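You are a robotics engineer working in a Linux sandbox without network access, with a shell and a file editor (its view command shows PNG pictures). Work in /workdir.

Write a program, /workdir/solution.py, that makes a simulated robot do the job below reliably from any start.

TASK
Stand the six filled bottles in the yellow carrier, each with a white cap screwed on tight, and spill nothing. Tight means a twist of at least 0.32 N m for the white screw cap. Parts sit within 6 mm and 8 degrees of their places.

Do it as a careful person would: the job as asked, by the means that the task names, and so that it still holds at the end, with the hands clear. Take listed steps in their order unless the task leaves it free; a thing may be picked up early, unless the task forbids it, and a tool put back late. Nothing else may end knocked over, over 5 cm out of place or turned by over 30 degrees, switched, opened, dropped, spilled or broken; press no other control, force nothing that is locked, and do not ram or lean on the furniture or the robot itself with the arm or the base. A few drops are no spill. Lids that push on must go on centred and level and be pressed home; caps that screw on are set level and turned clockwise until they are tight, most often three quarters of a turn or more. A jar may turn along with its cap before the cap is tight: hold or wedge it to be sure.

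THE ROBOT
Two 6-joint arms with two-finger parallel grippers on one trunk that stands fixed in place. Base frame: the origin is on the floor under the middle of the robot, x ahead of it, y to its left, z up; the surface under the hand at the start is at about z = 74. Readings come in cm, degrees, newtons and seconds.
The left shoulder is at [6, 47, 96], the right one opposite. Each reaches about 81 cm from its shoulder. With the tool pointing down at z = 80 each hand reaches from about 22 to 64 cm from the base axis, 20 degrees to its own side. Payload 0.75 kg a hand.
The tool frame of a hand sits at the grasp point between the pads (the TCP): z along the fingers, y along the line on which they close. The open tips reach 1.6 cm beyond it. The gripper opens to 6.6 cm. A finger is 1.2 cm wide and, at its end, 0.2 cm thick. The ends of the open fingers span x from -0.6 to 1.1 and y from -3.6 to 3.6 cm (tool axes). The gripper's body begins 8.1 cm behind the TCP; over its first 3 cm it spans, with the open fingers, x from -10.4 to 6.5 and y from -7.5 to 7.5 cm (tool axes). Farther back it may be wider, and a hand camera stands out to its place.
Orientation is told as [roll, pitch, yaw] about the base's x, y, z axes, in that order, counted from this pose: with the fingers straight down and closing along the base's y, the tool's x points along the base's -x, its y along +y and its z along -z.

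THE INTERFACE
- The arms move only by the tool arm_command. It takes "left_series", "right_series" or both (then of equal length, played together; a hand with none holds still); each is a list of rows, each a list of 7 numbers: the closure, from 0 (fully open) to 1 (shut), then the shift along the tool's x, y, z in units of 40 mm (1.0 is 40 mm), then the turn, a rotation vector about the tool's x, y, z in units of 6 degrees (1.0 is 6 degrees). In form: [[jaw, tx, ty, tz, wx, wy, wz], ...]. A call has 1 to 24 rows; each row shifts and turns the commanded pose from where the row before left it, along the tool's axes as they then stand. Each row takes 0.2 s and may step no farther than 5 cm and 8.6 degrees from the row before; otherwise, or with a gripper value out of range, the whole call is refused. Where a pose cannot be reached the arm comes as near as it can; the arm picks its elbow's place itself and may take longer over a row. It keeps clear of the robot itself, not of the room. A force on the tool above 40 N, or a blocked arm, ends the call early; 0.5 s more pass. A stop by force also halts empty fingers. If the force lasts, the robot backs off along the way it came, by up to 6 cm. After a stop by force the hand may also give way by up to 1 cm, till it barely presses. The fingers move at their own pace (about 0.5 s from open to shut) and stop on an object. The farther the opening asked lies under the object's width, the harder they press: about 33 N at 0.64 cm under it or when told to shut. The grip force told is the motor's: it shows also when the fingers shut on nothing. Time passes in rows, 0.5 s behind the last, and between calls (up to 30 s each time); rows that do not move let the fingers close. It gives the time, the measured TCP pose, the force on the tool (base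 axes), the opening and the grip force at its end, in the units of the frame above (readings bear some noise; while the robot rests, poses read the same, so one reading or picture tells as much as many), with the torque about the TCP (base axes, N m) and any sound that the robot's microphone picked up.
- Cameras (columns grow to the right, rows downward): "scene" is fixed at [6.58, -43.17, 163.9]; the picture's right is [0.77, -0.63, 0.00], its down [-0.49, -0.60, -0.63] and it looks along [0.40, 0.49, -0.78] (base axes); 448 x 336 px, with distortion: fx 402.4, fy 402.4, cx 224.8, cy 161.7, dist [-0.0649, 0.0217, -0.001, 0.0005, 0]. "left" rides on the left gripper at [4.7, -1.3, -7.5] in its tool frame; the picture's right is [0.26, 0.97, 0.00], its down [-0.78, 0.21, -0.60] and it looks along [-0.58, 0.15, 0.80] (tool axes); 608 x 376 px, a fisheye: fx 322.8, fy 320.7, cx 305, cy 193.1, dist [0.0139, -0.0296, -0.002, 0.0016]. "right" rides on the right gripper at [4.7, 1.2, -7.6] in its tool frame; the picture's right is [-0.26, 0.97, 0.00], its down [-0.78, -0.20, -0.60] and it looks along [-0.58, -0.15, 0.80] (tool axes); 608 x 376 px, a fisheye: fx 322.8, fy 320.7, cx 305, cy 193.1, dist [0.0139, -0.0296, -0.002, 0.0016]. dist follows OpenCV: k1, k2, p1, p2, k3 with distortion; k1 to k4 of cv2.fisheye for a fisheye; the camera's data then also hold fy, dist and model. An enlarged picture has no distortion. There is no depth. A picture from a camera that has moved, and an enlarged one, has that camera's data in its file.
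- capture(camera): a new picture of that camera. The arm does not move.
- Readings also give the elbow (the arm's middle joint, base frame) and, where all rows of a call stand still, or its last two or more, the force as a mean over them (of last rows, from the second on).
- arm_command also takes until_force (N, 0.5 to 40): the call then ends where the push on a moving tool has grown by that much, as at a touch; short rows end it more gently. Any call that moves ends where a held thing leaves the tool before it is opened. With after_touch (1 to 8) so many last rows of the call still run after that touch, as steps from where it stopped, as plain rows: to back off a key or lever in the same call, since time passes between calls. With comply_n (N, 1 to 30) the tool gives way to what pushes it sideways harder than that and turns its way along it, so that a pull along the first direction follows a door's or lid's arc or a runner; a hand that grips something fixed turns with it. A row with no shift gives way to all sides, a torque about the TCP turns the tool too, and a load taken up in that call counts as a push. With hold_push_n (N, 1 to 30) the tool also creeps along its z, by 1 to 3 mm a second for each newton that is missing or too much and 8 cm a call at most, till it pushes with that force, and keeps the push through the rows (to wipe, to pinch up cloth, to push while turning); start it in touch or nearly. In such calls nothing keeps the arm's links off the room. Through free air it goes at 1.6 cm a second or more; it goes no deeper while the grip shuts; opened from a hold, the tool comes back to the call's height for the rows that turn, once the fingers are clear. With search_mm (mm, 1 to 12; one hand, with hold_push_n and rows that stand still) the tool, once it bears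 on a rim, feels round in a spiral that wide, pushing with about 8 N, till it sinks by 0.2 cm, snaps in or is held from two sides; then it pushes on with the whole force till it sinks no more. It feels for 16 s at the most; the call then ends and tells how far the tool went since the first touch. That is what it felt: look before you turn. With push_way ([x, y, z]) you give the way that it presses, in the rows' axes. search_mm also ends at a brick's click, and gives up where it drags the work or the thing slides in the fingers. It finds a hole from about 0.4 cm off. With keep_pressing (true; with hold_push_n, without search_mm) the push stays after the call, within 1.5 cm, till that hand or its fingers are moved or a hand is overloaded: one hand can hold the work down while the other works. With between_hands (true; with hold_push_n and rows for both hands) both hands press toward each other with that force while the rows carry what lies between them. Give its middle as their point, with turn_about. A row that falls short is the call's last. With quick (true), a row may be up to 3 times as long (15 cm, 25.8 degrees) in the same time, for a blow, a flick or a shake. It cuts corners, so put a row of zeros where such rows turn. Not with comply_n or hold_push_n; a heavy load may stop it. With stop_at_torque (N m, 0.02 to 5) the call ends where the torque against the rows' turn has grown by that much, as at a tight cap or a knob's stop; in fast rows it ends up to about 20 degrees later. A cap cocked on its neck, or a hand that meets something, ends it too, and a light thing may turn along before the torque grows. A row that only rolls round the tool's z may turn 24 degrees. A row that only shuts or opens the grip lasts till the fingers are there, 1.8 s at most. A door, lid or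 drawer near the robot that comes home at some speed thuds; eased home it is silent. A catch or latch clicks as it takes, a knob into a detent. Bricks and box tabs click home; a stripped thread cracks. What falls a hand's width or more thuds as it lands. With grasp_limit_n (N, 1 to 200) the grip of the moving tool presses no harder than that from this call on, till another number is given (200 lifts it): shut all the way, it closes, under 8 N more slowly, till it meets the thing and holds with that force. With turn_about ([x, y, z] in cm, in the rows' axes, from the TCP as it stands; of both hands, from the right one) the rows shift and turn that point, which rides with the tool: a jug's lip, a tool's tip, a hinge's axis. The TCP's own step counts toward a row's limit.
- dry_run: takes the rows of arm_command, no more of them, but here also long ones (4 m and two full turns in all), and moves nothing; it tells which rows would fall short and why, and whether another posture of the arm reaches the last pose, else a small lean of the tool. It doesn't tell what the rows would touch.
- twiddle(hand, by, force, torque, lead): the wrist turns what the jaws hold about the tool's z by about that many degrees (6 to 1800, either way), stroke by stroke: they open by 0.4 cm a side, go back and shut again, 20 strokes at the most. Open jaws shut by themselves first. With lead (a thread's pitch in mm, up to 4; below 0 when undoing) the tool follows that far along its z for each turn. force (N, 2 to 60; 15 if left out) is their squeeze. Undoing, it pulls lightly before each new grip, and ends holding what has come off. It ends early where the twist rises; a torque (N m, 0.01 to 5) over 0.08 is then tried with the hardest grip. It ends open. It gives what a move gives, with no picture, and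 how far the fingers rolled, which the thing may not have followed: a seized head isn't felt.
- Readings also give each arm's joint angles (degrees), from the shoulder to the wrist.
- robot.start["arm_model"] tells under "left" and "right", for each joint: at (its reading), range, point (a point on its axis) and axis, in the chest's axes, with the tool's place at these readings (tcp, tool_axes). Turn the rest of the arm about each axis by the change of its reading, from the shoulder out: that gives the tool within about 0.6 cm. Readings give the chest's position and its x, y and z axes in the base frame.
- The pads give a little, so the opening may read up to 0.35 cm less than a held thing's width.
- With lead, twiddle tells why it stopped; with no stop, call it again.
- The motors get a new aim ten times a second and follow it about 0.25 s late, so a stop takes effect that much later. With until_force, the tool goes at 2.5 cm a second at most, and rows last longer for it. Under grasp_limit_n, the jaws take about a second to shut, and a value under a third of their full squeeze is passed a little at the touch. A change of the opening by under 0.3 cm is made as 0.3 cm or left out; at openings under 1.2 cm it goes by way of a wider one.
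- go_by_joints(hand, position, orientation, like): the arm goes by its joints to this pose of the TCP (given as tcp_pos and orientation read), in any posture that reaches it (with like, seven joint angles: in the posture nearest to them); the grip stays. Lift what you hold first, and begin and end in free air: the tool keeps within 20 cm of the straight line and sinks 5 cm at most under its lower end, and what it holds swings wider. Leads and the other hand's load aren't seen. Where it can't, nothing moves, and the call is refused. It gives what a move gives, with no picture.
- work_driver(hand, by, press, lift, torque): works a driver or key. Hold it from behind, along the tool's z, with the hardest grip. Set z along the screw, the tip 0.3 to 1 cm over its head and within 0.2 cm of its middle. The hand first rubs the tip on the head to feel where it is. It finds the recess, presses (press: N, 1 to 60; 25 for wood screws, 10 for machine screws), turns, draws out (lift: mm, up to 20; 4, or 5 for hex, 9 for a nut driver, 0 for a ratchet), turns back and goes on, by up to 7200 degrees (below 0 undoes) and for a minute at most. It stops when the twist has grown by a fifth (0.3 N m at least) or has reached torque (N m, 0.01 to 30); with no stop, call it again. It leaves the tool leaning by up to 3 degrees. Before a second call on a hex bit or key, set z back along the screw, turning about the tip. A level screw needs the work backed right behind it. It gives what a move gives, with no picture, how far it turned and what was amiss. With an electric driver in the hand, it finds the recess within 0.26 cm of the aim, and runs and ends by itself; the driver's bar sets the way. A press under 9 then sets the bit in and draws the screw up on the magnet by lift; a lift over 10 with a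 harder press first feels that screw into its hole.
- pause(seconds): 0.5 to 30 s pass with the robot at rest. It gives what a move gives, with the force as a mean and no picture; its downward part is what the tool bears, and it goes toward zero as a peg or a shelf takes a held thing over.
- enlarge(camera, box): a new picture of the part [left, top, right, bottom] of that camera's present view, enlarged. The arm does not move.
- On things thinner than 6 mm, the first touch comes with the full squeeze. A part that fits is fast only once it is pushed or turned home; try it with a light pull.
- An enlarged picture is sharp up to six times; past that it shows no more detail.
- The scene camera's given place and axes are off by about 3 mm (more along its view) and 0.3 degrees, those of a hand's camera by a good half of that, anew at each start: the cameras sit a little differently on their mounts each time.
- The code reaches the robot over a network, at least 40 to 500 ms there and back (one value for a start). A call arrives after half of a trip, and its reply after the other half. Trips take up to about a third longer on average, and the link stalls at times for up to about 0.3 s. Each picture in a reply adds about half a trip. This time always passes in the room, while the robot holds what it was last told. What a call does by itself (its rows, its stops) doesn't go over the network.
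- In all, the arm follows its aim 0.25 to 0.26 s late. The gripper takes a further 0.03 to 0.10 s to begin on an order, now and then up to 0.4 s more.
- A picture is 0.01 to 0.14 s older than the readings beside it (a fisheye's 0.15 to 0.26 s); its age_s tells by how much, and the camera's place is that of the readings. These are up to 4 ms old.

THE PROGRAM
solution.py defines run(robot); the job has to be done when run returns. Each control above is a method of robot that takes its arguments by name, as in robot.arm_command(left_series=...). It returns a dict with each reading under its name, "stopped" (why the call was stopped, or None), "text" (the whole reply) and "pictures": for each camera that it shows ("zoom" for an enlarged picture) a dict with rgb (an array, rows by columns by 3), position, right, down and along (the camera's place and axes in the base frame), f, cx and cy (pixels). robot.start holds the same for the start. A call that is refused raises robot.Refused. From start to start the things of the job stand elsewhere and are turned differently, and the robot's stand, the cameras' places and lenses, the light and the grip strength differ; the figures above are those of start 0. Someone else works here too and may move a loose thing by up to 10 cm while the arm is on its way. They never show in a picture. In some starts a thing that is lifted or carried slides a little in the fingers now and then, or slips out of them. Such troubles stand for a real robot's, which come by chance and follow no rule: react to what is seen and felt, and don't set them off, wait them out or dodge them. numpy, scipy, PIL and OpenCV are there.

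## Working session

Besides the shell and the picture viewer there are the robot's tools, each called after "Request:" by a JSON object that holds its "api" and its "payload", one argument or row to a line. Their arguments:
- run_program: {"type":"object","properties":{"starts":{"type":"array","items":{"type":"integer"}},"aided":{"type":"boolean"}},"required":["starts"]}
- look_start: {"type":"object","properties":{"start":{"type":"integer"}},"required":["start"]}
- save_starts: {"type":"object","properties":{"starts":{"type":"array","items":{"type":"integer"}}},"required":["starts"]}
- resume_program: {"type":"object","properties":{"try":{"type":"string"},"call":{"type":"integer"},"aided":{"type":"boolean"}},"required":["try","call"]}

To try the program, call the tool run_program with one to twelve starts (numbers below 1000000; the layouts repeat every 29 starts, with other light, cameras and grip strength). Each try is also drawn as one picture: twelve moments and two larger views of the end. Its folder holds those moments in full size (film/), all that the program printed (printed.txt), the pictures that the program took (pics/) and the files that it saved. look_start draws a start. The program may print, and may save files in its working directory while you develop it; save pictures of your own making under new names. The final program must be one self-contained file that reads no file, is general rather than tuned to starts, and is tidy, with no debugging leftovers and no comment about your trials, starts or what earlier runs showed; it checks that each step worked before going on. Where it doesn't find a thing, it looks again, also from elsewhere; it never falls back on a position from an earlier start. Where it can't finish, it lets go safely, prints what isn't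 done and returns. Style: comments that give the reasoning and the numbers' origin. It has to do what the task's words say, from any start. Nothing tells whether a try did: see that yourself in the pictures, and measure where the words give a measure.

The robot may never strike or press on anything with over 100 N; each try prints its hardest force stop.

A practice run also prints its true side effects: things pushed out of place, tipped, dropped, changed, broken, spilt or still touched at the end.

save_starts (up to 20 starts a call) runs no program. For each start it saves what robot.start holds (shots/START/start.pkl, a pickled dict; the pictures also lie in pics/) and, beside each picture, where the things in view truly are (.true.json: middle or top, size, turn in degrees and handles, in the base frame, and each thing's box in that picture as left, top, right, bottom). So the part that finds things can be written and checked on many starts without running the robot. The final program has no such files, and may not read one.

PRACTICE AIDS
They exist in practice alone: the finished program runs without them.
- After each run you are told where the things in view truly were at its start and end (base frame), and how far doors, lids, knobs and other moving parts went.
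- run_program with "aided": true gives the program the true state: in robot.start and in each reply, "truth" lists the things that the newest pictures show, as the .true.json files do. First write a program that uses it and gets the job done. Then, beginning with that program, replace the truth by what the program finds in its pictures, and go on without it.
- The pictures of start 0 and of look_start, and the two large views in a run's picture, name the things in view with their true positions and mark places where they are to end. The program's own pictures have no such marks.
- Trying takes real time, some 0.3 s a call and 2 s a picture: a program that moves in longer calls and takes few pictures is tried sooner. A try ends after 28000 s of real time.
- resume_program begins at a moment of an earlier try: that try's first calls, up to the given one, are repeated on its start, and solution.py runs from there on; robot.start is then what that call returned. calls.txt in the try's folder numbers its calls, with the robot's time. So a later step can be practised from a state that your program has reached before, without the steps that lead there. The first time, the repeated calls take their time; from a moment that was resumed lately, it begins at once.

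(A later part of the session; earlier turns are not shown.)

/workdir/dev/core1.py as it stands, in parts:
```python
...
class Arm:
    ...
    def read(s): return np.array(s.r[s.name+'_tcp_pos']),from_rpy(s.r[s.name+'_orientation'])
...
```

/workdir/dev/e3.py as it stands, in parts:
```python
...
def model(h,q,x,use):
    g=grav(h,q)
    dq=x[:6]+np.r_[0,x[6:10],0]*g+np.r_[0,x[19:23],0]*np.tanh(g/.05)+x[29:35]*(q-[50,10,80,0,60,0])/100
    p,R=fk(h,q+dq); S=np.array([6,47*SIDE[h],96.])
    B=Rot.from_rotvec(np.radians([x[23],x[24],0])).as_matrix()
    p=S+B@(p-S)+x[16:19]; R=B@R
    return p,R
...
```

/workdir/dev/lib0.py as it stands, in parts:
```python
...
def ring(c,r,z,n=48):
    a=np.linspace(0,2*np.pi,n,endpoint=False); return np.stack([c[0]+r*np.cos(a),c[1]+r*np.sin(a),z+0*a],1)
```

View /workdir/dev/a.png

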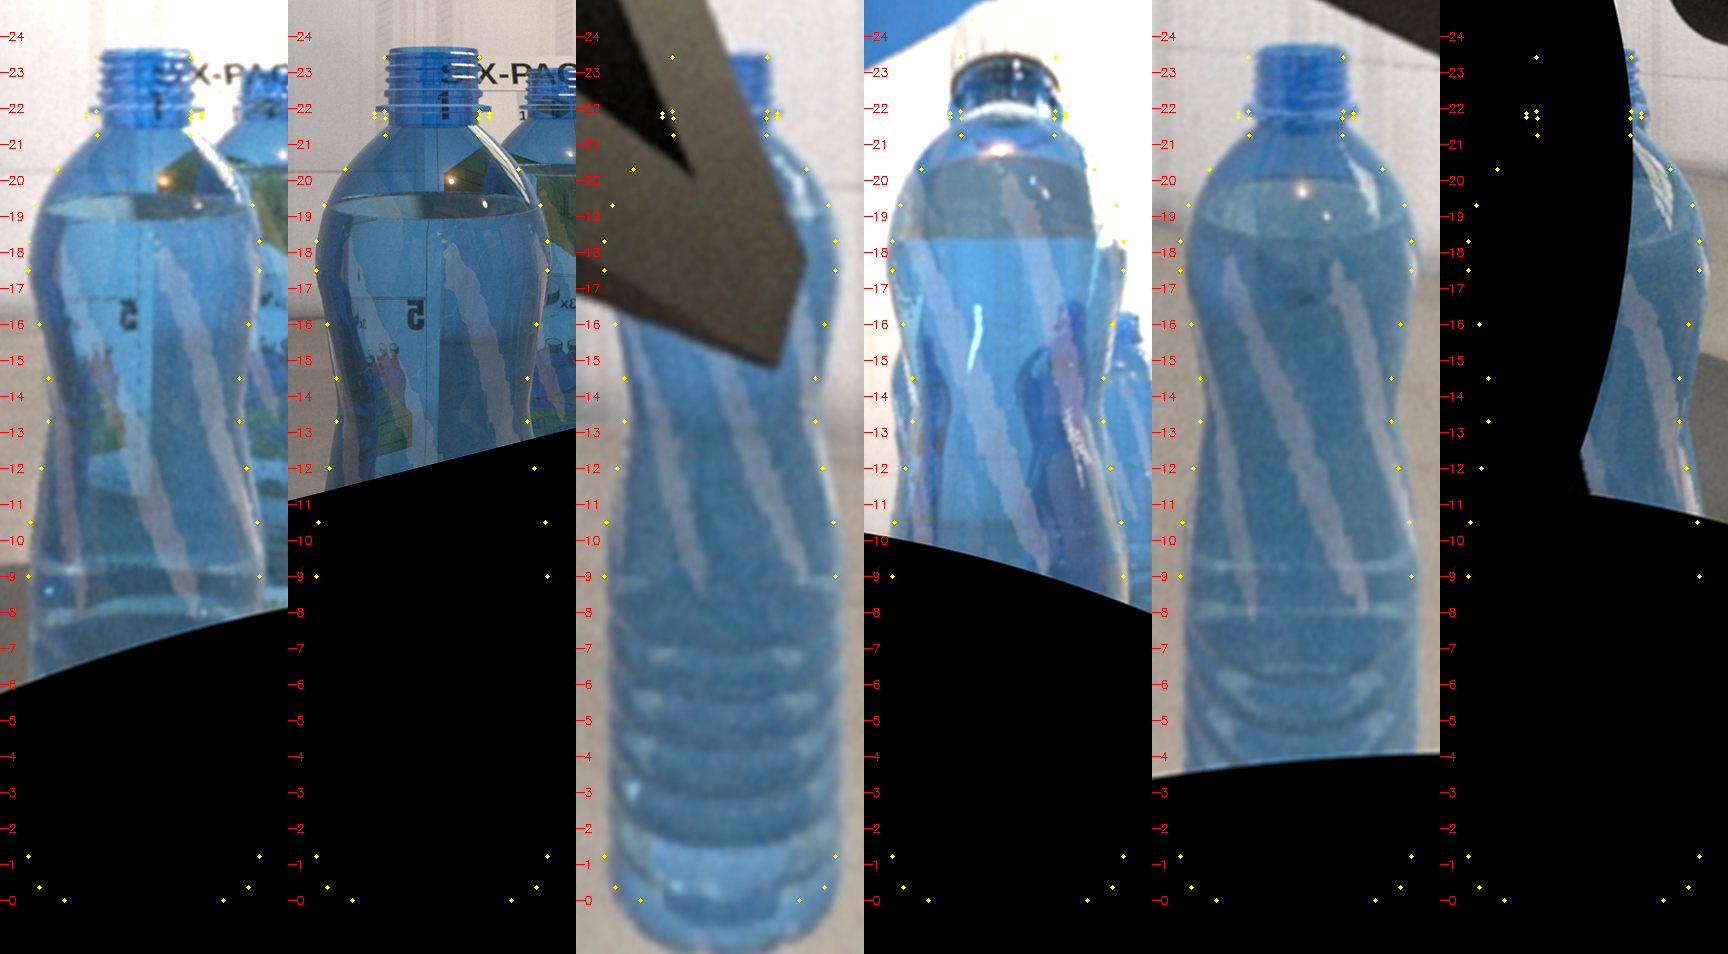

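```bash
mkdir -p /workdir/dev/src && cd /workdir && cat > dev/src/a_head.py <<'EOF'
"""Cap six filled bottles and stand them in the yellow carrier.

A cap can only be screwed on with the tool upright, and an upright tool does not reach as far as
the carrier. So each bottle is carried by its neck to a free spot in front of the carrier. There
one hand holds its waist while the other screws a cap on, and then it is lifted into a cell.

The joint readings are off by several degrees, so both arms are first calibrated on pictures of
the carrier. Every step is planned from what the cameras show and is checked afterwards; after a
step that went wrong the table is surveyed anew and the job goes on from what is found.

Units: cm, degrees, newtons, in the base frame unless a comment says otherwise.
"""
from itertools import product

import cv2
import numpy as np
from scipy.interpolate import PchipInterpolator
from scipy.ndimage import map_coordinates
from scipy.spatial.transform import Rotation

X, Y, Z = np.eye(3)

# The things, as measured. Heights on a bottle count from its foot.
TABLE = 74.0
BOARD_SIZE = np.array([31.0, 62.0, 1.0])
BOARD_TOP = TABLE + BOARD_SIZE[2]
CARRIER_SIZE = np.array([14.9, 22.2, 9.2])
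CELL_PITCH = 7.3
CELL_FLOOR = 0.5
BOTTLE_HEIGHT = 23.4
BOTTLE_RADIUS = 3.25
WAIST_HEIGHT = 13.8
CAP_RADIUS = 1.58
CAP_HEIGHT = 1.35


class Trouble(Exception):
    """A step did not work out, or cannot be done as things stand."""


# ---------------------------------------------------------------------------------- geometry

def turn(axis, degrees):
    """Rotation matrices about the x, y or z axis (0, 1, 2)."""
    angle = np.radians(degrees)
    i, j = (axis + 1) % 3, (axis + 2) % 3
    matrix = np.zeros(np.shape(angle) + (3, 3))
    matrix[..., axis, axis] = 1
    matrix[..., i, i] = matrix[..., j, j] = np.cos(angle)
    matrix[..., j, i] = np.sin(angle)
    matrix[..., i, j] = -np.sin(angle)
    return matrix


def rotation(vector):
    return Rotation.from_rotvec(vector, degrees=True).as_matrix()


def rotation_vector(matrix):
    return Rotation.from_matrix(matrix).as_rotvec(degrees=True)


def inverse(matrix):
    return np.swapaxes(matrix, -1, -2)


def length(vectors):
    return np.linalg.norm(vectors, axis=-1)


def unit(vectors):
    return vectors / np.maximum(length(vectors), 1e-9)[..., None]


def bearing(vector):
    return np.degrees(np.arctan2(vector[..., 1], vector[..., 0]))


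def between(start, end, steps):
    """Evenly spaced values from one step after start up to end."""
    start, end = np.asarray(start, float), np.asarray(end, float)
    return start + np.multiply.outer(np.arange(1, steps + 1) / steps, end - start)


def grid(*ranges):
    return np.stack(np.meshgrid(*ranges, indexing='ij'), -1).reshape(-1, len(ranges))


def tool_axes(azimuth, dip=90.0):
    """The tool pointing along azimuth and dip below the level, its fingers closing level."""
    return turn(2, azimuth) @ turn(1, 90.0 + np.asarray(dip))


EOF
cat > dev/src/b_arm.py <<'EOF'
# -------------------------------------------------------------------------------------- arms

# Links and joint ranges as in robot.start["arm_model"], without its third joint, which is fixed.
SHOULDER = np.array([6.0, 47.0, 0.0])
UPPER_ARM = np.array([5.955, 0.0, 30.0])
FOREARM = 30.0
HAND = 19.97
JOINT_LOW = np.array([-175.0, -104, 2, -175, -105, -175])
JOINT_HIGH = np.array([175.0, 70, 178, 175, 126, 175])
FULL_GAP = 6.6
# Raised and off to the arm's own side, where it is out of the other arm's way.
PARKED = np.array([15.0, -25, 85, 0, 100, 15])

# A joint rests short of its command by its friction, on the side it came from, and sags under
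# the arm's weight (degrees, from commands against readings).
FRICTION = np.array([0.14, 0.66, 0.28, 0.12, 0.13, 0.12])
SAG = np.array([0.0, 0.9, 0.3, 0.0, 0.0, 0.0])

# What the calibration may correct: six joint zeros, the shoulder's place, the camera's place and
# its turn. The spreads follow the errors that the robot's description admits to.
CALIBRATION_SPREAD = np.array([2.0, 1.5, 1.5, 4, 3, 3] + [0.7] * 3 + [0.18] * 3 + [0.2] * 3)


def camera_pose(picture):
    left, _, right = np.linalg.svd(np.array([picture[k] for k in ('right', 'down', 'along')], float).T)
    return np.array(picture['position'], float), left @ right


def usable(joints):
    """Inside the joint ranges, and neither stretched out nor with the wrist near straight."""
    low = np.maximum(JOINT_LOW + 4, [-180, -180, 24, -180, 16, -180])
    return ((joints > low) & (joints < JOINT_HIGH - 4)).all(-1)


class Arm:
    """Kinematics and motion of one arm. Joints are always given as the motors read them."""

    def __init__(self, robot, name):
        self.robot, self.name = robot, name
        self.sign = 1 if name == 'right' else -1
        self.shoulder = np.array(robot.start['chest position']) + SHOULDER * [1, -self.sign, 1]
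        self.calibration = np.zeros(15)
        self.reply = robot.start
        self.jaw = 0.0
        self.came_from = np.zeros(6)
        position, axes = self.told_pose()
        eye, eye_axes = camera_pose(robot.start['pictures'][name])
        self.eye, self.eye_axes = axes.T @ (eye - position), axes.T @ eye_axes

    def chain(self, joints, true=True):
        """TCP, tool axes, elbow and wrist: where they truly are, or where the robot believes."""
        q = joints + true * self.calibration[:6]
        axes = turn(2, self.sign * q[..., 0]) @ turn(1, q[..., 1])
        elbow = self.shoulder + true * self.calibration[6:9] + axes @ UPPER_ARM
        axes = axes @ turn(1, q[..., 2])
        wrist = elbow + FOREARM * axes[..., 2]
        axes = axes @ turn(2, self.sign * q[..., 3]) @ turn(1, q[..., 4]) @ turn(2, self.sign * q[..., 5])
        return wrist + HAND * axes[..., 2], axes, elbow, wrist

    def solve(self, position, axes, true=True):
        """The joints for a tool pose, elbow up and wrist bent forward; NaN if out of reach."""
        wrist = position - HAND * axes[..., 2] - self.shoulder - true * self.calibration[6:9]
        upper, crank = length(UPPER_ARM), np.arctan2(UPPER_ARM[0], UPPER_ARM[2])
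        with np.errstate(invalid='ignore'):
            bend = np.arccos((length(wrist) ** 2 - upper ** 2 - FOREARM ** 2) / (2 * upper * FOREARM))
        q2 = np.degrees(np.arctan2(length(wrist[..., :2]), wrist[..., 2]) - crank
                        - np.arctan2(FOREARM * np.sin(bend), upper + FOREARM * np.cos(bend)))
        q3 = np.degrees(bend + crank)
        rest = inverse(turn(2, bearing(wrist)) @ turn(1, q2 + q3)) @ axes
        q5 = np.degrees(np.arccos(np.clip(rest[..., 2, 2], -1, 1)))
        q4, q6 = bearing(rest[..., 2]), bearing(rest[..., 2, :] * [-1, 1, 1])
        joints = np.stack([self.sign * bearing(wrist), q2, q3, self.sign * q4, q5, self.sign * q6], -1)
        return joints - true * self.calibration[:6]

    def camera(self, joints):
        position, axes = self.chain(joints)[:2]
        return (position + axes @ (self.eye + self.calibration[9:12]),
                axes @ rotation(self.calibration[12:]) @ self.eye_axes)

    def aimed_at(self, eye, target, roll=0.0):
        """The joints that put the camera at eye with target in the gap between the open fingers."""
        along = unit(np.asarray(target, float) - eye)
        right = unit(np.cross(Z, along))
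        # That gap lies 11 degrees above the middle of the picture.
        axes = np.stack([right, np.cross(along, right), along], -1) @ turn(2, roll) @ turn(0, -11.0)
        axes = axes @ self.eye_axes.T
        return self.solve(eye - axes @ self.eye, axes)

    def reading(self, what):
        return np.array(self.reply[f'{self.name}_{what}'], float)

    def told_pose(self):
        axes = Rotation.from_euler('xyz', self.reading('orientation'), degrees=True).as_matrix()
        return self.reading('tcp_pos'), axes @ np.diag([-1.0, 1, -1])

    @property
    def joints(self):
        """The pose is told more finely than the joints are, so they are worked out from it."""
        coarse = np.delete(self.reading('joint angles'), 2)
        fine = self.solve(*self.told_pose(), true=False)
        return fine if np.abs(fine - coarse).max() < 0.5 else coarse

    @property
    def gap(self):
        return float(self.reading('finger_gap'))

    def pose(self):
        return self.chain(self.joints)[:2]

    def send(self, rows, **options):
        """Play rows (without the jaw) and tell why they were stopped, if they were."""
        for first in range(0, len(rows), 24):
            series = [[self.jaw] + [float(v) for v in row] for row in rows[first:first + 24]]
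            self.reply = self.robot.arm_command(**{self.name + '_series': series}, **options)
            if self.reply['stopped']:
                return self.reply['stopped']
        return None

    def follow(self, path, **options):
        """Go through these joints, one row each, starting from where the arm has really got to.

        Rows are relative, so whatever lag the arm has now is carried along and so made up for.
        A joint that turns back must first cross its friction band, which is added here.
        """
        goal = self.joints
        commands = [goal + self.came_from * FRICTION - SAG]
        for joints in path:
            moves = np.abs(joints - goal) > 0.04
            self.came_from = np.where(moves, np.sign(joints - goal), self.came_from)
            goal = np.where(moves, joints, goal)
            commands.append(goal + self.came_from * FRICTION - SAG)
        position, axes = self.chain(np.array(commands), true=False)[:2]
        shifts = np.einsum('nji,nj->ni', axes[:-1], np.diff(position, axis=0))
        turns = rotation_vector(inverse(axes[:-1]) @ axes[1:])
        rows = []
        for shift, spin in zip(shifts, turns):
            parts = int(max(length(shift) / 4.8, length(spin) / 8.4)) + 1   # a row's limits
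            rows += [np.r_[shift / 4, spin / 6] / parts] * parts
        stopped = self.send(rows, **options)
        if stopped:
            raise Trouble(f'the {self.name} arm was stopped: {stopped}')

    def straight(self, position, axes, step):
        """The joints along a straight line from here to a tool pose, step cm apart."""
        here, here_axes = self.pose()
        spin = rotation_vector(here_axes.T @ axes)
        steps = int(max(length(position - here), length(spin) / 3) / step) + 1
        path = self.solve(between(here, position, steps), here_axes @ rotation(between(0 * spin, spin, steps)))
        if not ((path > JOINT_LOW) & (path < JOINT_HIGH)).all():
            raise Trouble(f'the {self.name} arm does not reach {np.round(position, 1)}')
        return path

    def line(self, position, axes, step=1.5, **options):
        self.follow(self.straight(position, axes, step), **options)

    def settle(self, position, axes, across=0.15, upward=0.2, point=(0, 0, 0)):
        """Correct the pose until point (tool frame) is that near to where it belongs."""
        for _ in range(6):
            here, here_axes = self.pose()
            error = here - position + (here_axes - axes) @ point
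            tilt = length(rotation_vector(here_axes @ axes.T))
            if length(error[:2]) < across and abs(error[2]) < upward and tilt < 0.9:
                return
            self.line(position, axes)

    def rest(self, rows=1, **options):
        self.send(np.zeros((rows, 6)), **options)

    def open(self, gap=FULL_GAP):
        self.jaw = 1 - gap / FULL_GAP
        self.rest()

    def shut(self, force):
        self.jaw = 1.0
        self.rest(2, grasp_limit_n=force)


def box_points(low, high, spacing=1.8):
    """Points on the faces of a box."""
    points = grid(*[np.linspace(a, b, int((b - a) / spacing) + 2) for a, b in zip(low, high)])
    return points[(np.isclose(points, low) | np.isclose(points, high)).any(1)]


# The hand in the tool frame, from the robot's description and from pictures of it.
# A finger's sections: z, its extent in x, and how thick it is.
FINGER_SECTIONS = np.array([(1.6, -0.4, 0.85, 0.25), (0.8, -0.6, 1.0, 0.5), (0, -0.8, 1.1, 0.8),
                            (-1, -1.3, 1.4, 1.3), (-2, -1.8, 1.8, 1.8), (-3.2, -2.3, 2.3, 2.2),
                            (-4.5, -2.8, 2.8, 2.5), (-6, -2.8, 2.8, 2.5), (-7.5, -2.8, 2.8, 2.5)])
HAND_BODY = np.vstack([box_points((-3.2, -7.5, -10.3), (3.2, 7.5, -8.1), 2.3),      # rail
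                       box_points((-11.2, -2.3, -14.3), (-3.3, 2.3, -10.0), 2.4),   # motor
                       box_points((4.5, -2.6, -9.5), (6.7, 2.6, -7.3), 2.3)])       # camera


def finger_points(gap, side):
    return np.array([(x, side * (gap / 2 + y), z) for z, low, high, thick in FINGER_SECTIONS
                     for x in (low, (low + high) / 2, high) for y in (0, thick)])


EOF
cat > dev/src/c_vision.py <<'EOF'
# ------------------------------------------------------------------------------------ seeing

class View:
    """A hand camera's picture. Its pose follows the arm's calibration as that is refined."""

    def __init__(self, arm, picture):
        self.arm, self.picture = arm, picture
        eye, eye_axes = camera_pose(picture)
        axes = eye_axes @ arm.eye_axes.T
        self.joints = arm.solve(eye - axes @ arm.eye, axes, true=False)
        self.update()

        rgb = cv2.GaussianBlur(picture['rgb'].astype(np.float32), (0, 0), 0.8)
        top, bottom = rgb.max(2), rgb.min(2)
        grey = rgb[(top - bottom < 0.3 * top) & (top > 40) & (top < 235)]
        if len(grey):                       # most of the room is grey: that gives the colour cast
            rgb = rgb * (grey.mean() / grey.mean(0)).astype(np.float32)
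        r, g, b = cv2.split(rgb)
        log_r, log_g, log_b = cv2.split(np.log(rgb + 12))
        # Edges are sought in ratios, which do not depend on the light.
        self.layers = {
            'blue': log_b - log_r,
            'yellow': ((r + g) / 2 - b) / ((r + g) / 2 + 40),
            'white': np.minimum(log_r, log_b),
            'dark': -log_g,
            'is blue': ((b - r > 0.15 * (b + r) + 4) & (g - r > 0.3 * (b - r))).astype(np.float32),
            'is yellow': ((b < 0.42 * r) & (g > 0.6 * r) & (g < 0.98 * r) & (r > 35)).astype(np.float32),
        }
        self.hidden = np.zeros(r.shape, np.uint8)
        for side in (-1, 1):
            pixels = self.pixels((finger_points(arm.gap, side) - arm.eye) @ arm.eye_axes)
            cv2.fillConvexPoly(self.hidden, cv2.convexHull(pixels.round().astype(np.int32)), 1)
        self.hidden = cv2.dilate(self.hidden, np.ones((9, 9), np.uint8))

    def update(self):
        self.eye, self.axes = self.arm.camera(self.joints)

    def pixels(self, points):
        """Pixels of points in the camera's frame, by OpenCV's fisheye model."""
        picture = self.picture
        off_axis = np.maximum(length(points[..., :2]), 1e-9)
        angle = np.minimum(np.arctan2(off_axis, points[..., 2]), 1.5)
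        radius = angle * np.polyval(list(picture['dist'][::-1]) + [1], angle ** 2)
        return (points[..., :2] * (radius / off_axis)[..., None] * [picture['f'], picture['fy']]
                + [picture['cx'], picture['cy']])

    def project(self, points):
        return self.pixels((points - self.eye) @ self.axes)

    def sample(self, layer, pixels):
        """A layer's values; NaN outside the picture and behind the fingers."""
        where = [pixels[..., 1], pixels[..., 0]]
        values = map_coordinates(self.layers[layer], where, order=1, cval=np.nan)
        return np.where(map_coordinates(self.hidden, where, order=0, cval=1), np.nan, values)


def mean_seen(values, axis=-1):
    """The mean of the values that are not NaN, and the share of those."""
    seen = np.isfinite(values)
    return np.where(seen, values, 0).sum(axis) / np.maximum(seen.sum(axis), 1), seen.mean(axis)


class Box:
    """An upright box with its origin in the middle of its underside."""

    def __init__(self, size, layer, contrast, corner):
        self.corners = grid([-0.5, 0.5], [-0.5, 0.5], [0, 1]) * size
        self.layer, self.contrast, self.corner = layer, contrast, corner

    def outline(self, eye):
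        """Points on the outline seen from eye, and outward normals (all in the box's frame)."""
        middle = self.corners.mean(0)
        rays = self.corners - eye
        along = unit(middle - eye)
        across = unit(np.cross(along, X + 0.3 * Y))
        flat = np.c_[rays @ across, rays @ np.cross(along, across)] / (rays @ along)[:, None]
        hull = self.corners[cv2.convexHull(flat.astype(np.float32), returnPoints=False)[:, 0]]
        points, normals = [], []
        for a, b in zip(hull, np.roll(hull, -1, 0)):
            normal = unit(np.cross(b - a, a - eye))
            for distance in np.arange(self.corner, length(b - a) - self.corner, 0.5):
                points.append(a + distance * unit(b - a))
                normals.append(normal * np.sign(normal @ (a - middle)))
        return np.array(points), np.array(normals)


class Round:
    """A body of revolution about z, given by its (radius, height) profile from the bottom up."""

    def __init__(self, profile, layer, contrast):
        self.profile, self.layer, self.contrast = profile, layer, contrast
        step = np.diff(profile, axis=0)
        slope = np.degrees(np.arctan2(-step[:, 0], step[:, 1]))   # of the normal, above the level
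        rings = []
        for i, (a, b) in enumerate(zip(profile[:-1], profile[1:])):
            rings += [(*point, slope[i]) for point in between(a, b, int(length(b - a) / 0.25) + 1)]
            if i + 1 < len(slope):                                # a fan of normals at each corner
                rings += [(*b, s) for s in np.arange(slope[i] + 4, slope[i + 1], 4)]
        rings = np.array([ring for ring in rings if abs(ring[2]) < 89])
        spin = turn(2, np.arange(0, 360, 4.0))
        tilt = np.radians(rings[:, 2])
        self.points = inverse(spin @ np.array([rings[:, 0], 0 * tilt, rings[:, 1]])).reshape(-1, 3)
        self.normals = inverse(spin @ np.array([np.cos(tilt), 0 * tilt, np.sin(tilt)])).reshape(-1, 3)

    def outline(self, eye):
        """The points where rays from eye graze the body and meet no other part of it."""
        grazing = np.abs((unit(self.points - eye) * self.normals).sum(1)) < 0.04
        points, normals = self.points[grazing], self.normals[grazing]
        rays = points - eye
        share = (self.profile[:, 1] - eye[2]) / np.where(np.abs(rays[:, 2:]) < 1e-6, 1e-6, rays[:, 2:])
        passes = length(eye[:2] + share[..., None] * rays[:, None, :2]) - self.profile[:, 0]
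        free = passes.min(1) > -0.03
        return points[free], normals[free]


def bottle_profile():
    """The bottle's outline as measured in side views, with the origin at its mouth."""
    height, radius = np.array([(0, 2.3), (0.4, 2.85), (1.3, 3.15), (8.5, 3.15), (10.5, 3.0), (12, 2.72),
                               (13.6, 2.55), (15.2, 2.75), (17.7, 3.2), (19.2, 3.03), (20.3, 2.4),
                               (21.3, 1.3)]).T
    heights = np.linspace(0, height[-1], 72)
    body = np.c_[PchipInterpolator(height, radius)(heights), heights]
    neck = [(1.27, 21.7), (1.6, 21.72), (1.6, 21.86), (1.3, 21.88), (1.3, BOTTLE_HEIGHT), (0, BOTTLE_HEIGHT)]
    return np.vstack([(0, 0), body, neck]) - [0, BOTTLE_HEIGHT]


# The last number but one is the least step in the layer that counts as the thing's edge.
CARRIER = Box(CARRIER_SIZE, 'yellow', 0.12, 0.5)
BOARD = Box(BOARD_SIZE, 'dark', 0.12, 2.5)
BOTTLE = Round(bottle_profile(), 'blue', 0.1)
CAPPED_BOTTLE = Round(bottle_profile()[:-3], 'blue', 0.1)
NECK = Round(bottle_profile()[-6:], 'blue', 0.07)
CAP = Round(np.array([(0, 0), (CAP_RADIUS, 0), (CAP_RADIUS, CAP_HEIGHT - 0.08),
                      (CAP_RADIUS - 0.08, CAP_HEIGHT), (0, CAP_HEIGHT)]), 'white', 0.1)


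def placed(pose, points):
    """Points of a thing in the base frame; a pose is a position and a rotation vector."""
    return pose[:3] + points @ rotation(pose[3:]).T


def outline_in(view, shape, pose):
    """A thing's outline in a picture: its points about 3 pixels apart, their pixels and normals."""
    points, normals = shape.outline((view.eye - pose[:3]) @ rotation(pose[3:]))
    pixels = view.project(placed(pose, points))
    keep = np.unique((pixels // 3).astype(int) @ [1, 10000], return_index=True)[1]
    outward = unit(view.project(placed(pose, points[keep] + 0.01 * normals[keep])) - pixels[keep])
    return points[keep], pixels[keep], outward


class Edges:
    """The edges that a picture shows within reach pixels of a thing's expected outline."""

    def __init__(self, view, shape, pose, reach):
        self.view, self.pose = view, pose
        points, pixels, outward = outline_in(view, shape, pose)
        offsets = np.arange(-reach - 1.5, reach + 1.6, 0.5)
        profile = view.sample(shape.layer, pixels[:, None] + outward[:, None] * offsets[:, None])
        self.visible = np.isfinite(profile[:, len(offsets) // 2]).sum()
        steps, offsets = np.nan_to_num(profile[:, :-4] - profile[:, 4:]), offsets[2:-2]
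        best = 1 + (steps * (1 - 0.3 * (offsets / reach) ** 2))[:, 1:-1].argmax(1)
        before, peak, after = (steps[np.arange(len(best)), best + i] for i in (-1, 0, 1))
        found = (peak > shape.contrast) & (peak > np.maximum(before, after)) & (before * after != 0)
        offset = offsets[best] + 0.25 * (before - after) / np.minimum(before - 2 * peak + after, -1e-6)
        self.points, self.outward = points[found], outward[found]
        self.pixels = (pixels + outward * offset[:, None])[found]

    def misses(self):
        return ((self.view.project(placed(self.pose, self.points)) - self.pixels) * self.outward).sum(1)

    def support(self):
        """The share of the visible outline that has an edge within a pixel or half a millimetre."""
        pixel_size = length(self.pose[:3] - self.view.eye) / self.view.picture['f']
        return (np.abs(self.misses()) < max(1.0, 0.07 / pixel_size)).sum() / max(self.visible, 25)


def adjust(unknowns, misses, scale):
    """Gauss-Newton steps, in place, that heed misses the less the farther they lie beyond scale.

    unknowns lists (values, expected values, spreads); a spread of 0 keeps that value as it is.
    """
    free = [(values, i, expected[i], spread[i]) for values, expected, spread in unknowns
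            for i in np.flatnonzero(spread)]
    now, slopes = misses(), []
    for values, i, _, _ in free:
        values[i] += 1e-3
        slopes.append((misses() - now) / 1e-3)
        values[i] -= 1e-3
    slopes = np.array(slopes)
    firmness = np.array([spread ** -2.0 for _, _, _, spread in free])
    strayed = np.array([values[i] - expected for values, i, expected, _ in free])
    step = np.zeros(len(free))
    for _ in range(8):
        weighted = slopes / (1 + ((now + step @ slopes) / scale) ** 2) / max(scale, 1.0) ** 2
        step = np.linalg.solve(weighted @ slopes.T + np.diag(firmness), -weighted @ now - firmness * strayed)
    for (values, i, _, _), change in zip(free, step):
        values[i] += change


def fit(views, shapes, expected, spread, reaches=(8, 5, 3, 2.5), start=None):
    """The pose at which a thing's outlines lie on the pictures' edges, and each view's support."""
    pose = np.array(expected if start is None else start, float)
    for reach in reaches:
        edges = [Edges(view, shape, pose, reach) for view in views for shape in shapes]
        adjust([(pose, expected, np.array(spread))], lambda: np.concatenate([e.misses() for e in edges]),
               max(0.5, reach / 4))
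    return pose, np.array([e.support() for e in edges]).reshape(len(views), -1).mean(1)


def search(views, shape, layer, poses, depth):
    """Of many level poses, the one whose outline has most of layer depth cm inside, least outside."""
    scores = np.zeros(len(poses))
    for view, yaw in product(views, np.unique(poses[:, 5])):
        chosen, axes = poses[:, 5] == yaw, turn(2, yaw)
        points, normals = shape.outline((view.eye - poses[:, :3].mean(0)) @ axes)
        every = slice(None, None, len(points) // 50 + 1)
        inside, outside = (view.sample(layer, view.project(
            poses[chosen, None, :3] + (points + side * depth * normals)[every] @ axes.T)) for side in (-1, 1))
        scores[chosen] += np.clip(np.nan_to_num(inside - outside), -1, 1).mean(1)
    return poses[scores.argmax()]


def poses_around(pose, reach, step, yaws=(0,)):
    shifts = np.arange(-reach, reach + step / 2, step)
    return pose + grid(shifts, shifts, [0], [0], [0], yaws)


def spot_carrier(views):
    """Roughly where the carrier is: the place whose surroundings are yellow in most pictures."""
    places = grid(np.arange(25, 71, 1.5), np.arange(-40, 41, 1.5), [BOARD_TOP])
    inside = grid([-5, 0, 5], [-8, -4, 0, 4, 8], [3, 7])
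    score = sum(np.nan_to_num(view.sample('is yellow', view.project(places[:, None] + inside))).mean(1)
                for view in views)
    if score.max() < 0.4:
        return None
    return np.r_[places[score > 0.9 * score.max()].mean(0), 0, 0, 0]


def carrier_shift(view, carrier):
    """By how many pixels the carrier stands off its expected place in a picture."""
    shape = np.zeros(view.hidden.shape, np.uint8)
    cv2.fillConvexPoly(shape, cv2.convexHull(outline_in(view, CARRIER, carrier)[1].astype(np.int32)), 1)
    pattern = 2.0 * shape - cv2.dilate(shape, np.ones((15, 15), np.uint8))
    reach = 90                              # 16 degrees: twice the readings' worst error
    match = cv2.matchTemplate(np.pad(view.layers['is yellow'], reach), pattern.astype(np.float32), cv2.TM_CCORR)
    return np.array(cv2.minMaxLoc(match)[3]) - reach


def calibrate(arms, views, carrier):
    """Fit both arms' errors, the carrier's pose and the board's to all pictures at once."""
    def renewed(misses):
        for view in views:
            view.update()
        return np.concatenate([miss() for miss in misses])

    def refine(things, reaches):
        for reach in reaches:
            edges = [Edges(view, shape, pose, reach) for view in views for shape, pose in things]
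            adjust(errors + [(pose, pose.copy(), level) for _, pose in things],
                   lambda: renewed([e.misses for e in edges]), max(0.4, reach / 5))
            renewed([list])
        return np.array([e.support() for e in edges]).reshape(len(views), -1)

    errors = [(arm.calibration, np.zeros(15), CALIBRATION_SPREAD) for arm in arms]
    level = np.array([10.0, 10, 0, 0, 0, 10])
    middle = CARRIER_SIZE * Z / 2
    for scale in (25, 10, 5):
        seen = [view.project(carrier[:3] + middle) + carrier_shift(view, carrier) for view in views]
        adjust(errors + [(carrier, carrier.copy(), level)], lambda: renewed(
            [lambda: np.ravel([v.project(carrier[:3] + middle) - s for v, s in zip(views, seen)])]), scale)
        renewed([list])
        carrier = search(views, CARRIER, 'is yellow', poses_around(
            carrier * [1, 1, 1, 1, 1, 0], 2, 1, np.arange(-90, 90, 7.5)), 1.0)
    refine([(CARRIER, carrier)], (16, 11, 7, 4))
    board = search(views[::2], BOARD, 'dark', poses_around(
        carrier * [1, 1, 0, 0, 0, 0] + [0, 0, TABLE, 0, 0, 0], 18, 1.5, np.arange(-20, 21, 5)), 1.2)
    board = fit(views, [BOARD], board, level, (12, 7, 4))[0]
    support = refine([(CARRIER, carrier), (BOARD, board)], (3, 2.5))
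    return carrier, board, support[:, 0]


EOF
cat > dev/build.sh <<'EOF'
#!/bin/bash
cd /workdir; cat dev/src/[a-y]_*.py > dev/prog.py
EOF
chmod +x dev/build.sh; dev/build.sh
cat > dev/t1.py <<'EOF'
import sys,pickle,time; sys.path.insert(0,'dev')
from prog import *
np.set_printoptions(precision=2,suppress=True,linewidth=200)
class RB: pass
def things(T): return T if isinstance(T,list) else T['things']
def load(s):
    LOG,FR,st=pickle.load(open(f'runs/011_start{s}/log.pkl','rb')); RB.start=st
    arms={h:Arm(RB,h) for h in ('left','right')}; views=[]
    for tag,h,r,pic,T in LOG:
        arms[h].reply=r; v=View(arms[h],pic); v.tag=tag; views.append(v)
    return arms,views,things(st['truth'])
def draw(v,items,k=1):
    im=v.picture['rgb'][:,:,::-1].copy(); im[(v.hidden>0)]=im[(v.hidden>0)]//2+np.array([0,0,60],np.uint8)
    im=cv2.resize(im,None,fx=k,fy=k)
    for sh,pose in items:
        for u in outline_in(v,sh,pose)[1]: cv2.circle(im,tuple(int(a) for a in (u*k+(k-1)/2).round()),0,(0,0,255),-1)
        e=Edges(v,sh,pose,2.5)
        for u,m in zip(e.pixels,e.misses()):
            if abs(m)<1: cv2.circle(im,tuple(int(a) for a in (u*k+(k-1)/2).round()),1,(0,255,0),-1)
    return im
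def mont(ims,n,f):
    ims=list(ims)
    while len(ims)%n: ims.append(ims[0]*0)
    cv2.imwrite(f,np.vstack([np.hstack(ims[i:i+n]) for i in range(0,len(ims),n)]))
if __name__=='__main__':
  out={}
  for s in map(int,sys.argv[1:]):
    arms,views,T=load(s); t=time.time()
    c0=spot_carrier([v for v in views if v.tag=='cal'][3::7])
    car,board,sup=calibrate(list(arms.values()),views,c0.copy())
    tc=[x['centre'] for x in T if x['name']=='bottle carrier'][0]
    print(s,round(time.time()-t),'s',c0[:2]-tc[:2],car[:2]-tc[:2],car[5].round(2),board[:2]-tc[:2]+[5.5,0],board[5].round(2),sup)
    for a in arms.values(): print('    ',a.calibration)
    out[s]=({h:a.calibration for h,a in arms.items()},car,board); pickle.dump(out[s],open(f'dev/cal_{s}.pkl','wb'))
  mont([draw(v,[(CARRIER,car),(BOARD,board)]) for v in views[:12]],3,'dev/a.png')
EOF
python3 dev/t1.py 1 4
```

```text
1 6 s [-0.7 -1. ] [-0.41  0.15] 0.11 [-0.4   0.08] 0.09 [0.63 0.62 0.7  0.63 0.55 0.65 0.4  0.47 0.59 0.53 0.68 0.38 0.51 0.61 0.68 0.62 0.24 0.85 0.4  0.72]
     [-0.93 -0.17  0.06  2.45  1.67 -0.69 -0.01  0.17  0.25 -0.03  0.09 -0.15 -0.02 -0.19 -0.01]
     [-1.08  0.35 -0.55  3.23  1.82 -2.1   0.01 -0.17  0.35 -0.45 -0.1   0.31 -0.12 -0.08 -0.01]
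4 6 s [-0.43 -1.67] [-0.07  0.51] 0.07 [-0.04  0.42] 0.15 [0.49 0.7  0.56 0.46 0.49 0.5  0.35 0.55 0.48 0.6  0.55 0.56 0.32 0.54 0.52 0.45 0.35 0.3  0.4  0.36]
     [ 0.9   0.7  -0.46 -3.89  1.07 -3.19 -0.14 -0.11  0.12  0.28 -0.11 -0.13 -0.01 -0.01  0.02]
     [-0.94  0.77 -0.49  2.91  0.8  -1.46  0.14  0.11  0.58  0.14  0.02 -0.01  0.1  -0.03 -0.01]
```

View /workdir/dev/a.png

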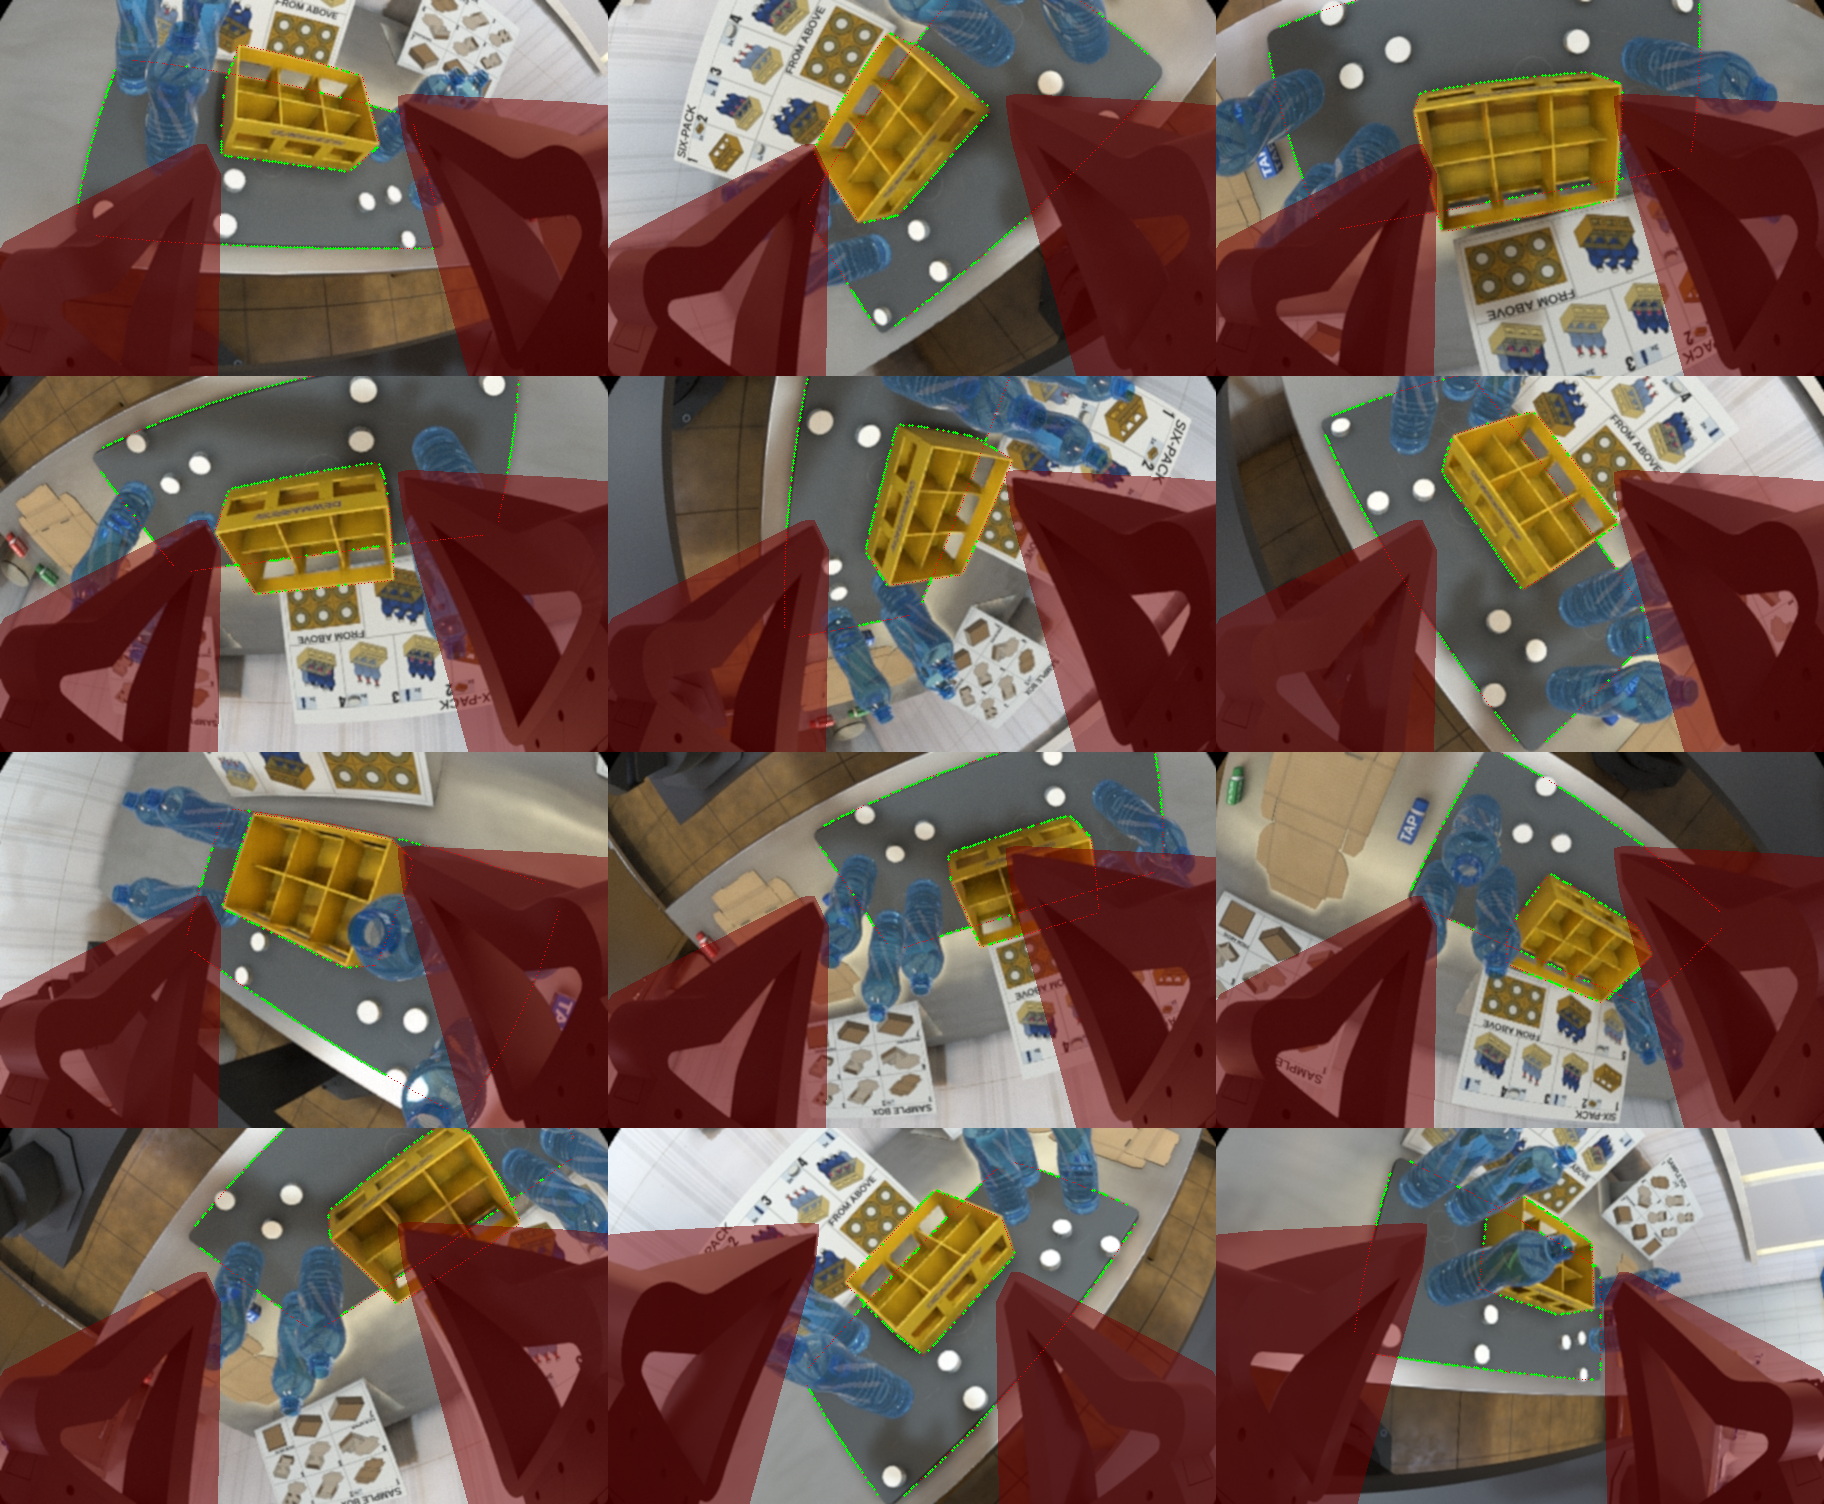

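```bash
cd /workdir && python3 - <<'EOF'
import re
p='dev/src/c_vision.py'; s=open(p).read()
old=s[s.index("        if len(grey):"):s.index("        self.hidden = np.zeros")]
new='''        # Most of the room is grey, which gives the colour cast and the exposure: grey becomes 1.
        r, g, b = cv2.split(rgb / (grey.mean(0) if len(grey) else np.float32(128)))
        self.layers = {
            'blue': b - r,
            'yellow': (r + g) / 2 - b,
            'white': np.minimum(r, b),
            'dark': -g,
            'is blue': ((b - r > 0.15 * (b + r) + 0.03) & (g - r > 0.3 * (b - r))).astype(np.float32),
            'is yellow': ((b < 0.42 * r) & (g > 0.6 * r) & (g < 0.98 * r) & (r > 0.25)).astype(np.float32),
        }
'''
s=s.replace(old,new).replace("CARRIER_SIZE, 'yellow', 0.12","CARRIER_SIZE, 'yellow', 0.08").replace("'dark', 0.12","'dark', 0.08").replace("'blue', 0.1)","'blue', 0.06)").replace("'blue', 0.07)","'blue', 0.05)")
s=s.replace('''        for side in (-1, 1):
            pixels = self.pixels((finger_points(arm.gap, side) - arm.eye) @ arm.eye_axes)
            cv2.fillConvexPoly(self.hidden, cv2.convexHull(pixels.round().astype(np.int32)), 1)
''','''        for side in (-1, 1):
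            sections = self.pixels((finger_points(arm.gap, side) - arm.eye) @ arm.eye_axes).astype(np.int32)
            for a, b in zip(sections[:-1], sections[1:]):
                cv2.fillConvexPoly(self.hidden, cv2.convexHull(np.vstack([a, b])), 1)
''')
open(p,'w').write(s)
p='dev/src/b_arm.py'; s=open(p).read()
s=s.replace('''    return np.array([(x, side * (gap / 2 + y), z) for z, low, high, thick in FINGER_SECTIONS
                     for x in (low, (low + high) / 2, high) for y in (0, thick)])''','''    return np.array([[(x, side * (gap / 2 + y), z) for x in (low, (low + high) / 2, high) for y in (0, thick)]
                     for z, low, high, thick in FINGER_SECTIONS])''')
open(p,'w').write(s)
EOF
dev/build.sh; python3 dev/t1.py 1 2 3 7 8 10 13 22 4
```

```text
1 6 s [-0.7 -1. ] [-0.4   0.08] 0.1 [-0.48  0.09] 0.08 [0.88 0.66 0.81 0.83 0.83 0.86 0.55 0.7  0.75 0.84 0.89 0.57 0.66 0.81 0.87 0.76 0.43 0.8  0.68 0.8 ]
     [-0.87 -0.3   0.13  2.48  1.69 -0.64 -0.01  0.25  0.13 -0.04  0.05 -0.08 -0.06 -0.22 -0.  ]
     [-1.03  0.2  -0.45  3.28  1.8  -2.05  0.01 -0.26  0.27 -0.47 -0.14  0.34 -0.17 -0.06 -0.01]
2 6 s [-3.6  0.5] [-0.16 -0.89] -0.98 [-0.2  -0.77] -0.99 [0.8  0.76 0.77 0.73 0.78 0.32 0.81 0.82 0.8  0.89 0.84 0.64 0.79 0.78 0.81 0.81 0.51 0.79 0.59 0.85]
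     [ 1.18  0.34 -0.82 -0.09 -1.31 -0.15 -0.14  0.14 -0.17  0.19  0.12  0.01 -0.06 -0.01 -0.02]
     [-0.74 -0.27  0.15 -0.61  2.97 -0.77  0.14 -0.14 -0.27  0.1  -0.04 -0.18  0.02 -0.05  0.  ]
3 6 s [4.65 0.25] [ 0.9  -0.17] -0.22 [ 0.83 -0.13] -0.27 [0.73 0.73 0.77 0.66 0.71 0.81 0.44 0.69 0.59 0.77 0.65 0.72 0.77 0.69 0.7  0.85 0.7  0.62 0.64 0.92]
     [ 0.01  0.03  0.11  0.55 -3.29  0.04 -0.03  0.04  0.18  0.22  0.21  0.42 -0.15 -0.02 -0.03]
     [-0.46  0.56 -0.93  0.41 -0.36 -3.48  0.03 -0.05  0.06 -0.05 -0.04 -0.23 -0.09 -0.08 -0.01]
7 6 s [-0.1  -1.38] [-0.23 -0.19] 0.07 [-0.28 -0.15] 0.03 [0.9  0.57 0.8  0.78 0.89 0.87 0.6  0.65 0.53 0.86 0.86 0.72 0.8  0.9  0.91 0.81 0.63 0.88 0.71 0.87]
     [-1.02  0.19  0.06  3.09  1.28  1.78  0.12  0.04  0.41 -0.07  0.01 -0.1  -0.09 -0.04 -0.01]
     [ 0.62  0.17  0.08 -2.05  0.59 -1.24 -0.12 -0.04  0.11  0.14 -0.04 -0.5   0.08 -0.11  0.  ]
8 6 s [-2.93 -0.83] [0.43 0.54] 0.69 [0.36 0.47] 0.67 [0.86 0.59 0.83 0.83 0.88 0.82 0.3  0.9  0.66 0.81 0.8  0.69 0.72 0.78 0.87 0.65 0.43 0.76 0.64 0.86]
     [-0.82  0.11  0.32  0.36 -0.11 -0.46  0.09 -0.03  0.32  0.17  0.02  0.06  0.18 -0.22 -0.  ]
     [ 0.32 -0.01 -0.28  0.5  -2.2   1.91 -0.09  0.03  0.04  0.04 -0.04 -0.05  0.    0.12  0.01]
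10 6 s [-1.89 -1.71] [-0.01  0.27] 0.29 [-0.1   0.29] 0.29 [0.68 0.86 0.89 0.84 0.81 0.8  0.67 0.84 0.68 0.85 0.77 0.68 0.84 0.72 0.87 0.81 0.45 0.81 0.6  0.79]
     [-0.2   0.07 -0.3  -0.14  1.86  1.57  0.06 -0.03 -0.01 -0.19  0.01  0.31 -0.19 -0.1  -0.  ]
     [ 0.61  0.17 -0.32 -1.26  0.04 -2.51 -0.06  0.03 -0.08 -0.22  0.02  0.02  0.25  0.05 -0.02]
13 6 s [-1.91 -0.31] [0.1  0.19] 0.19 [0.03 0.18] 0.19 [0.82 0.68 0.77 0.75 0.87 0.91 0.38 0.86 0.68 0.78 0.88 0.86 0.84 0.86 0.86 0.84 0.59 0.78 0.72 0.82]
     [ 0.33  0.15 -0.05 -1.84  0.06 -1.87 -0.   -0.1   0.05  0.03 -0.    0.03  0.1   0.1   0.01]
     [ 0.29 -0.07 -0.06 -0.37 -0.41  1.62  0.    0.1   0.04  0.12  0.01 -0.27 -0.2  -0.1   0.01]
22 6 s [-0.79  0.62] [ 0.47 -0.51] -0.37 [ 0.4  -0.43] -0.42 [0.85 0.61 0.72 0.8  0.83 0.75 0.29 0.84 0.64 0.76 0.86 0.81 0.78 0.81 0.85 0.82 0.39 0.76 0.63 0.88]
     [-0.39 -0.49 -0.08  2.51 -1.41 -3.72  0.04  0.   -0.36 -0.1   0.12 -0.15 -0.15 -0.16  0.01]
     [ 0.16  0.02  0.05 -2.05 -0.15  1.23 -0.04 -0.   -0.01 -0.2  -0.18 -0.21 -0.1  -0.24  0.02]
4 6 s [-0.43 -1.67] [-0.15  0.44] 0.11 [-0.23  0.46] 0.15 [0.77 0.74 0.82 0.84 0.82 0.81 0.67 0.71 0.64 0.81 0.73 0.65 0.55 0.71 0.85 0.68 0.56 0.38 0.54 0.41]
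     [ 0.94  0.55 -0.29 -3.81  1.06 -3.16 -0.13 -0.06  0.01  0.3  -0.11 -0.14 -0.03 -0.02  0.02]
     [-0.84  0.37 -0.27  2.97  0.86 -1.41  0.13  0.06  0.35  0.14  0.02 -0.07  0.06 -0.   -0.  ]
```

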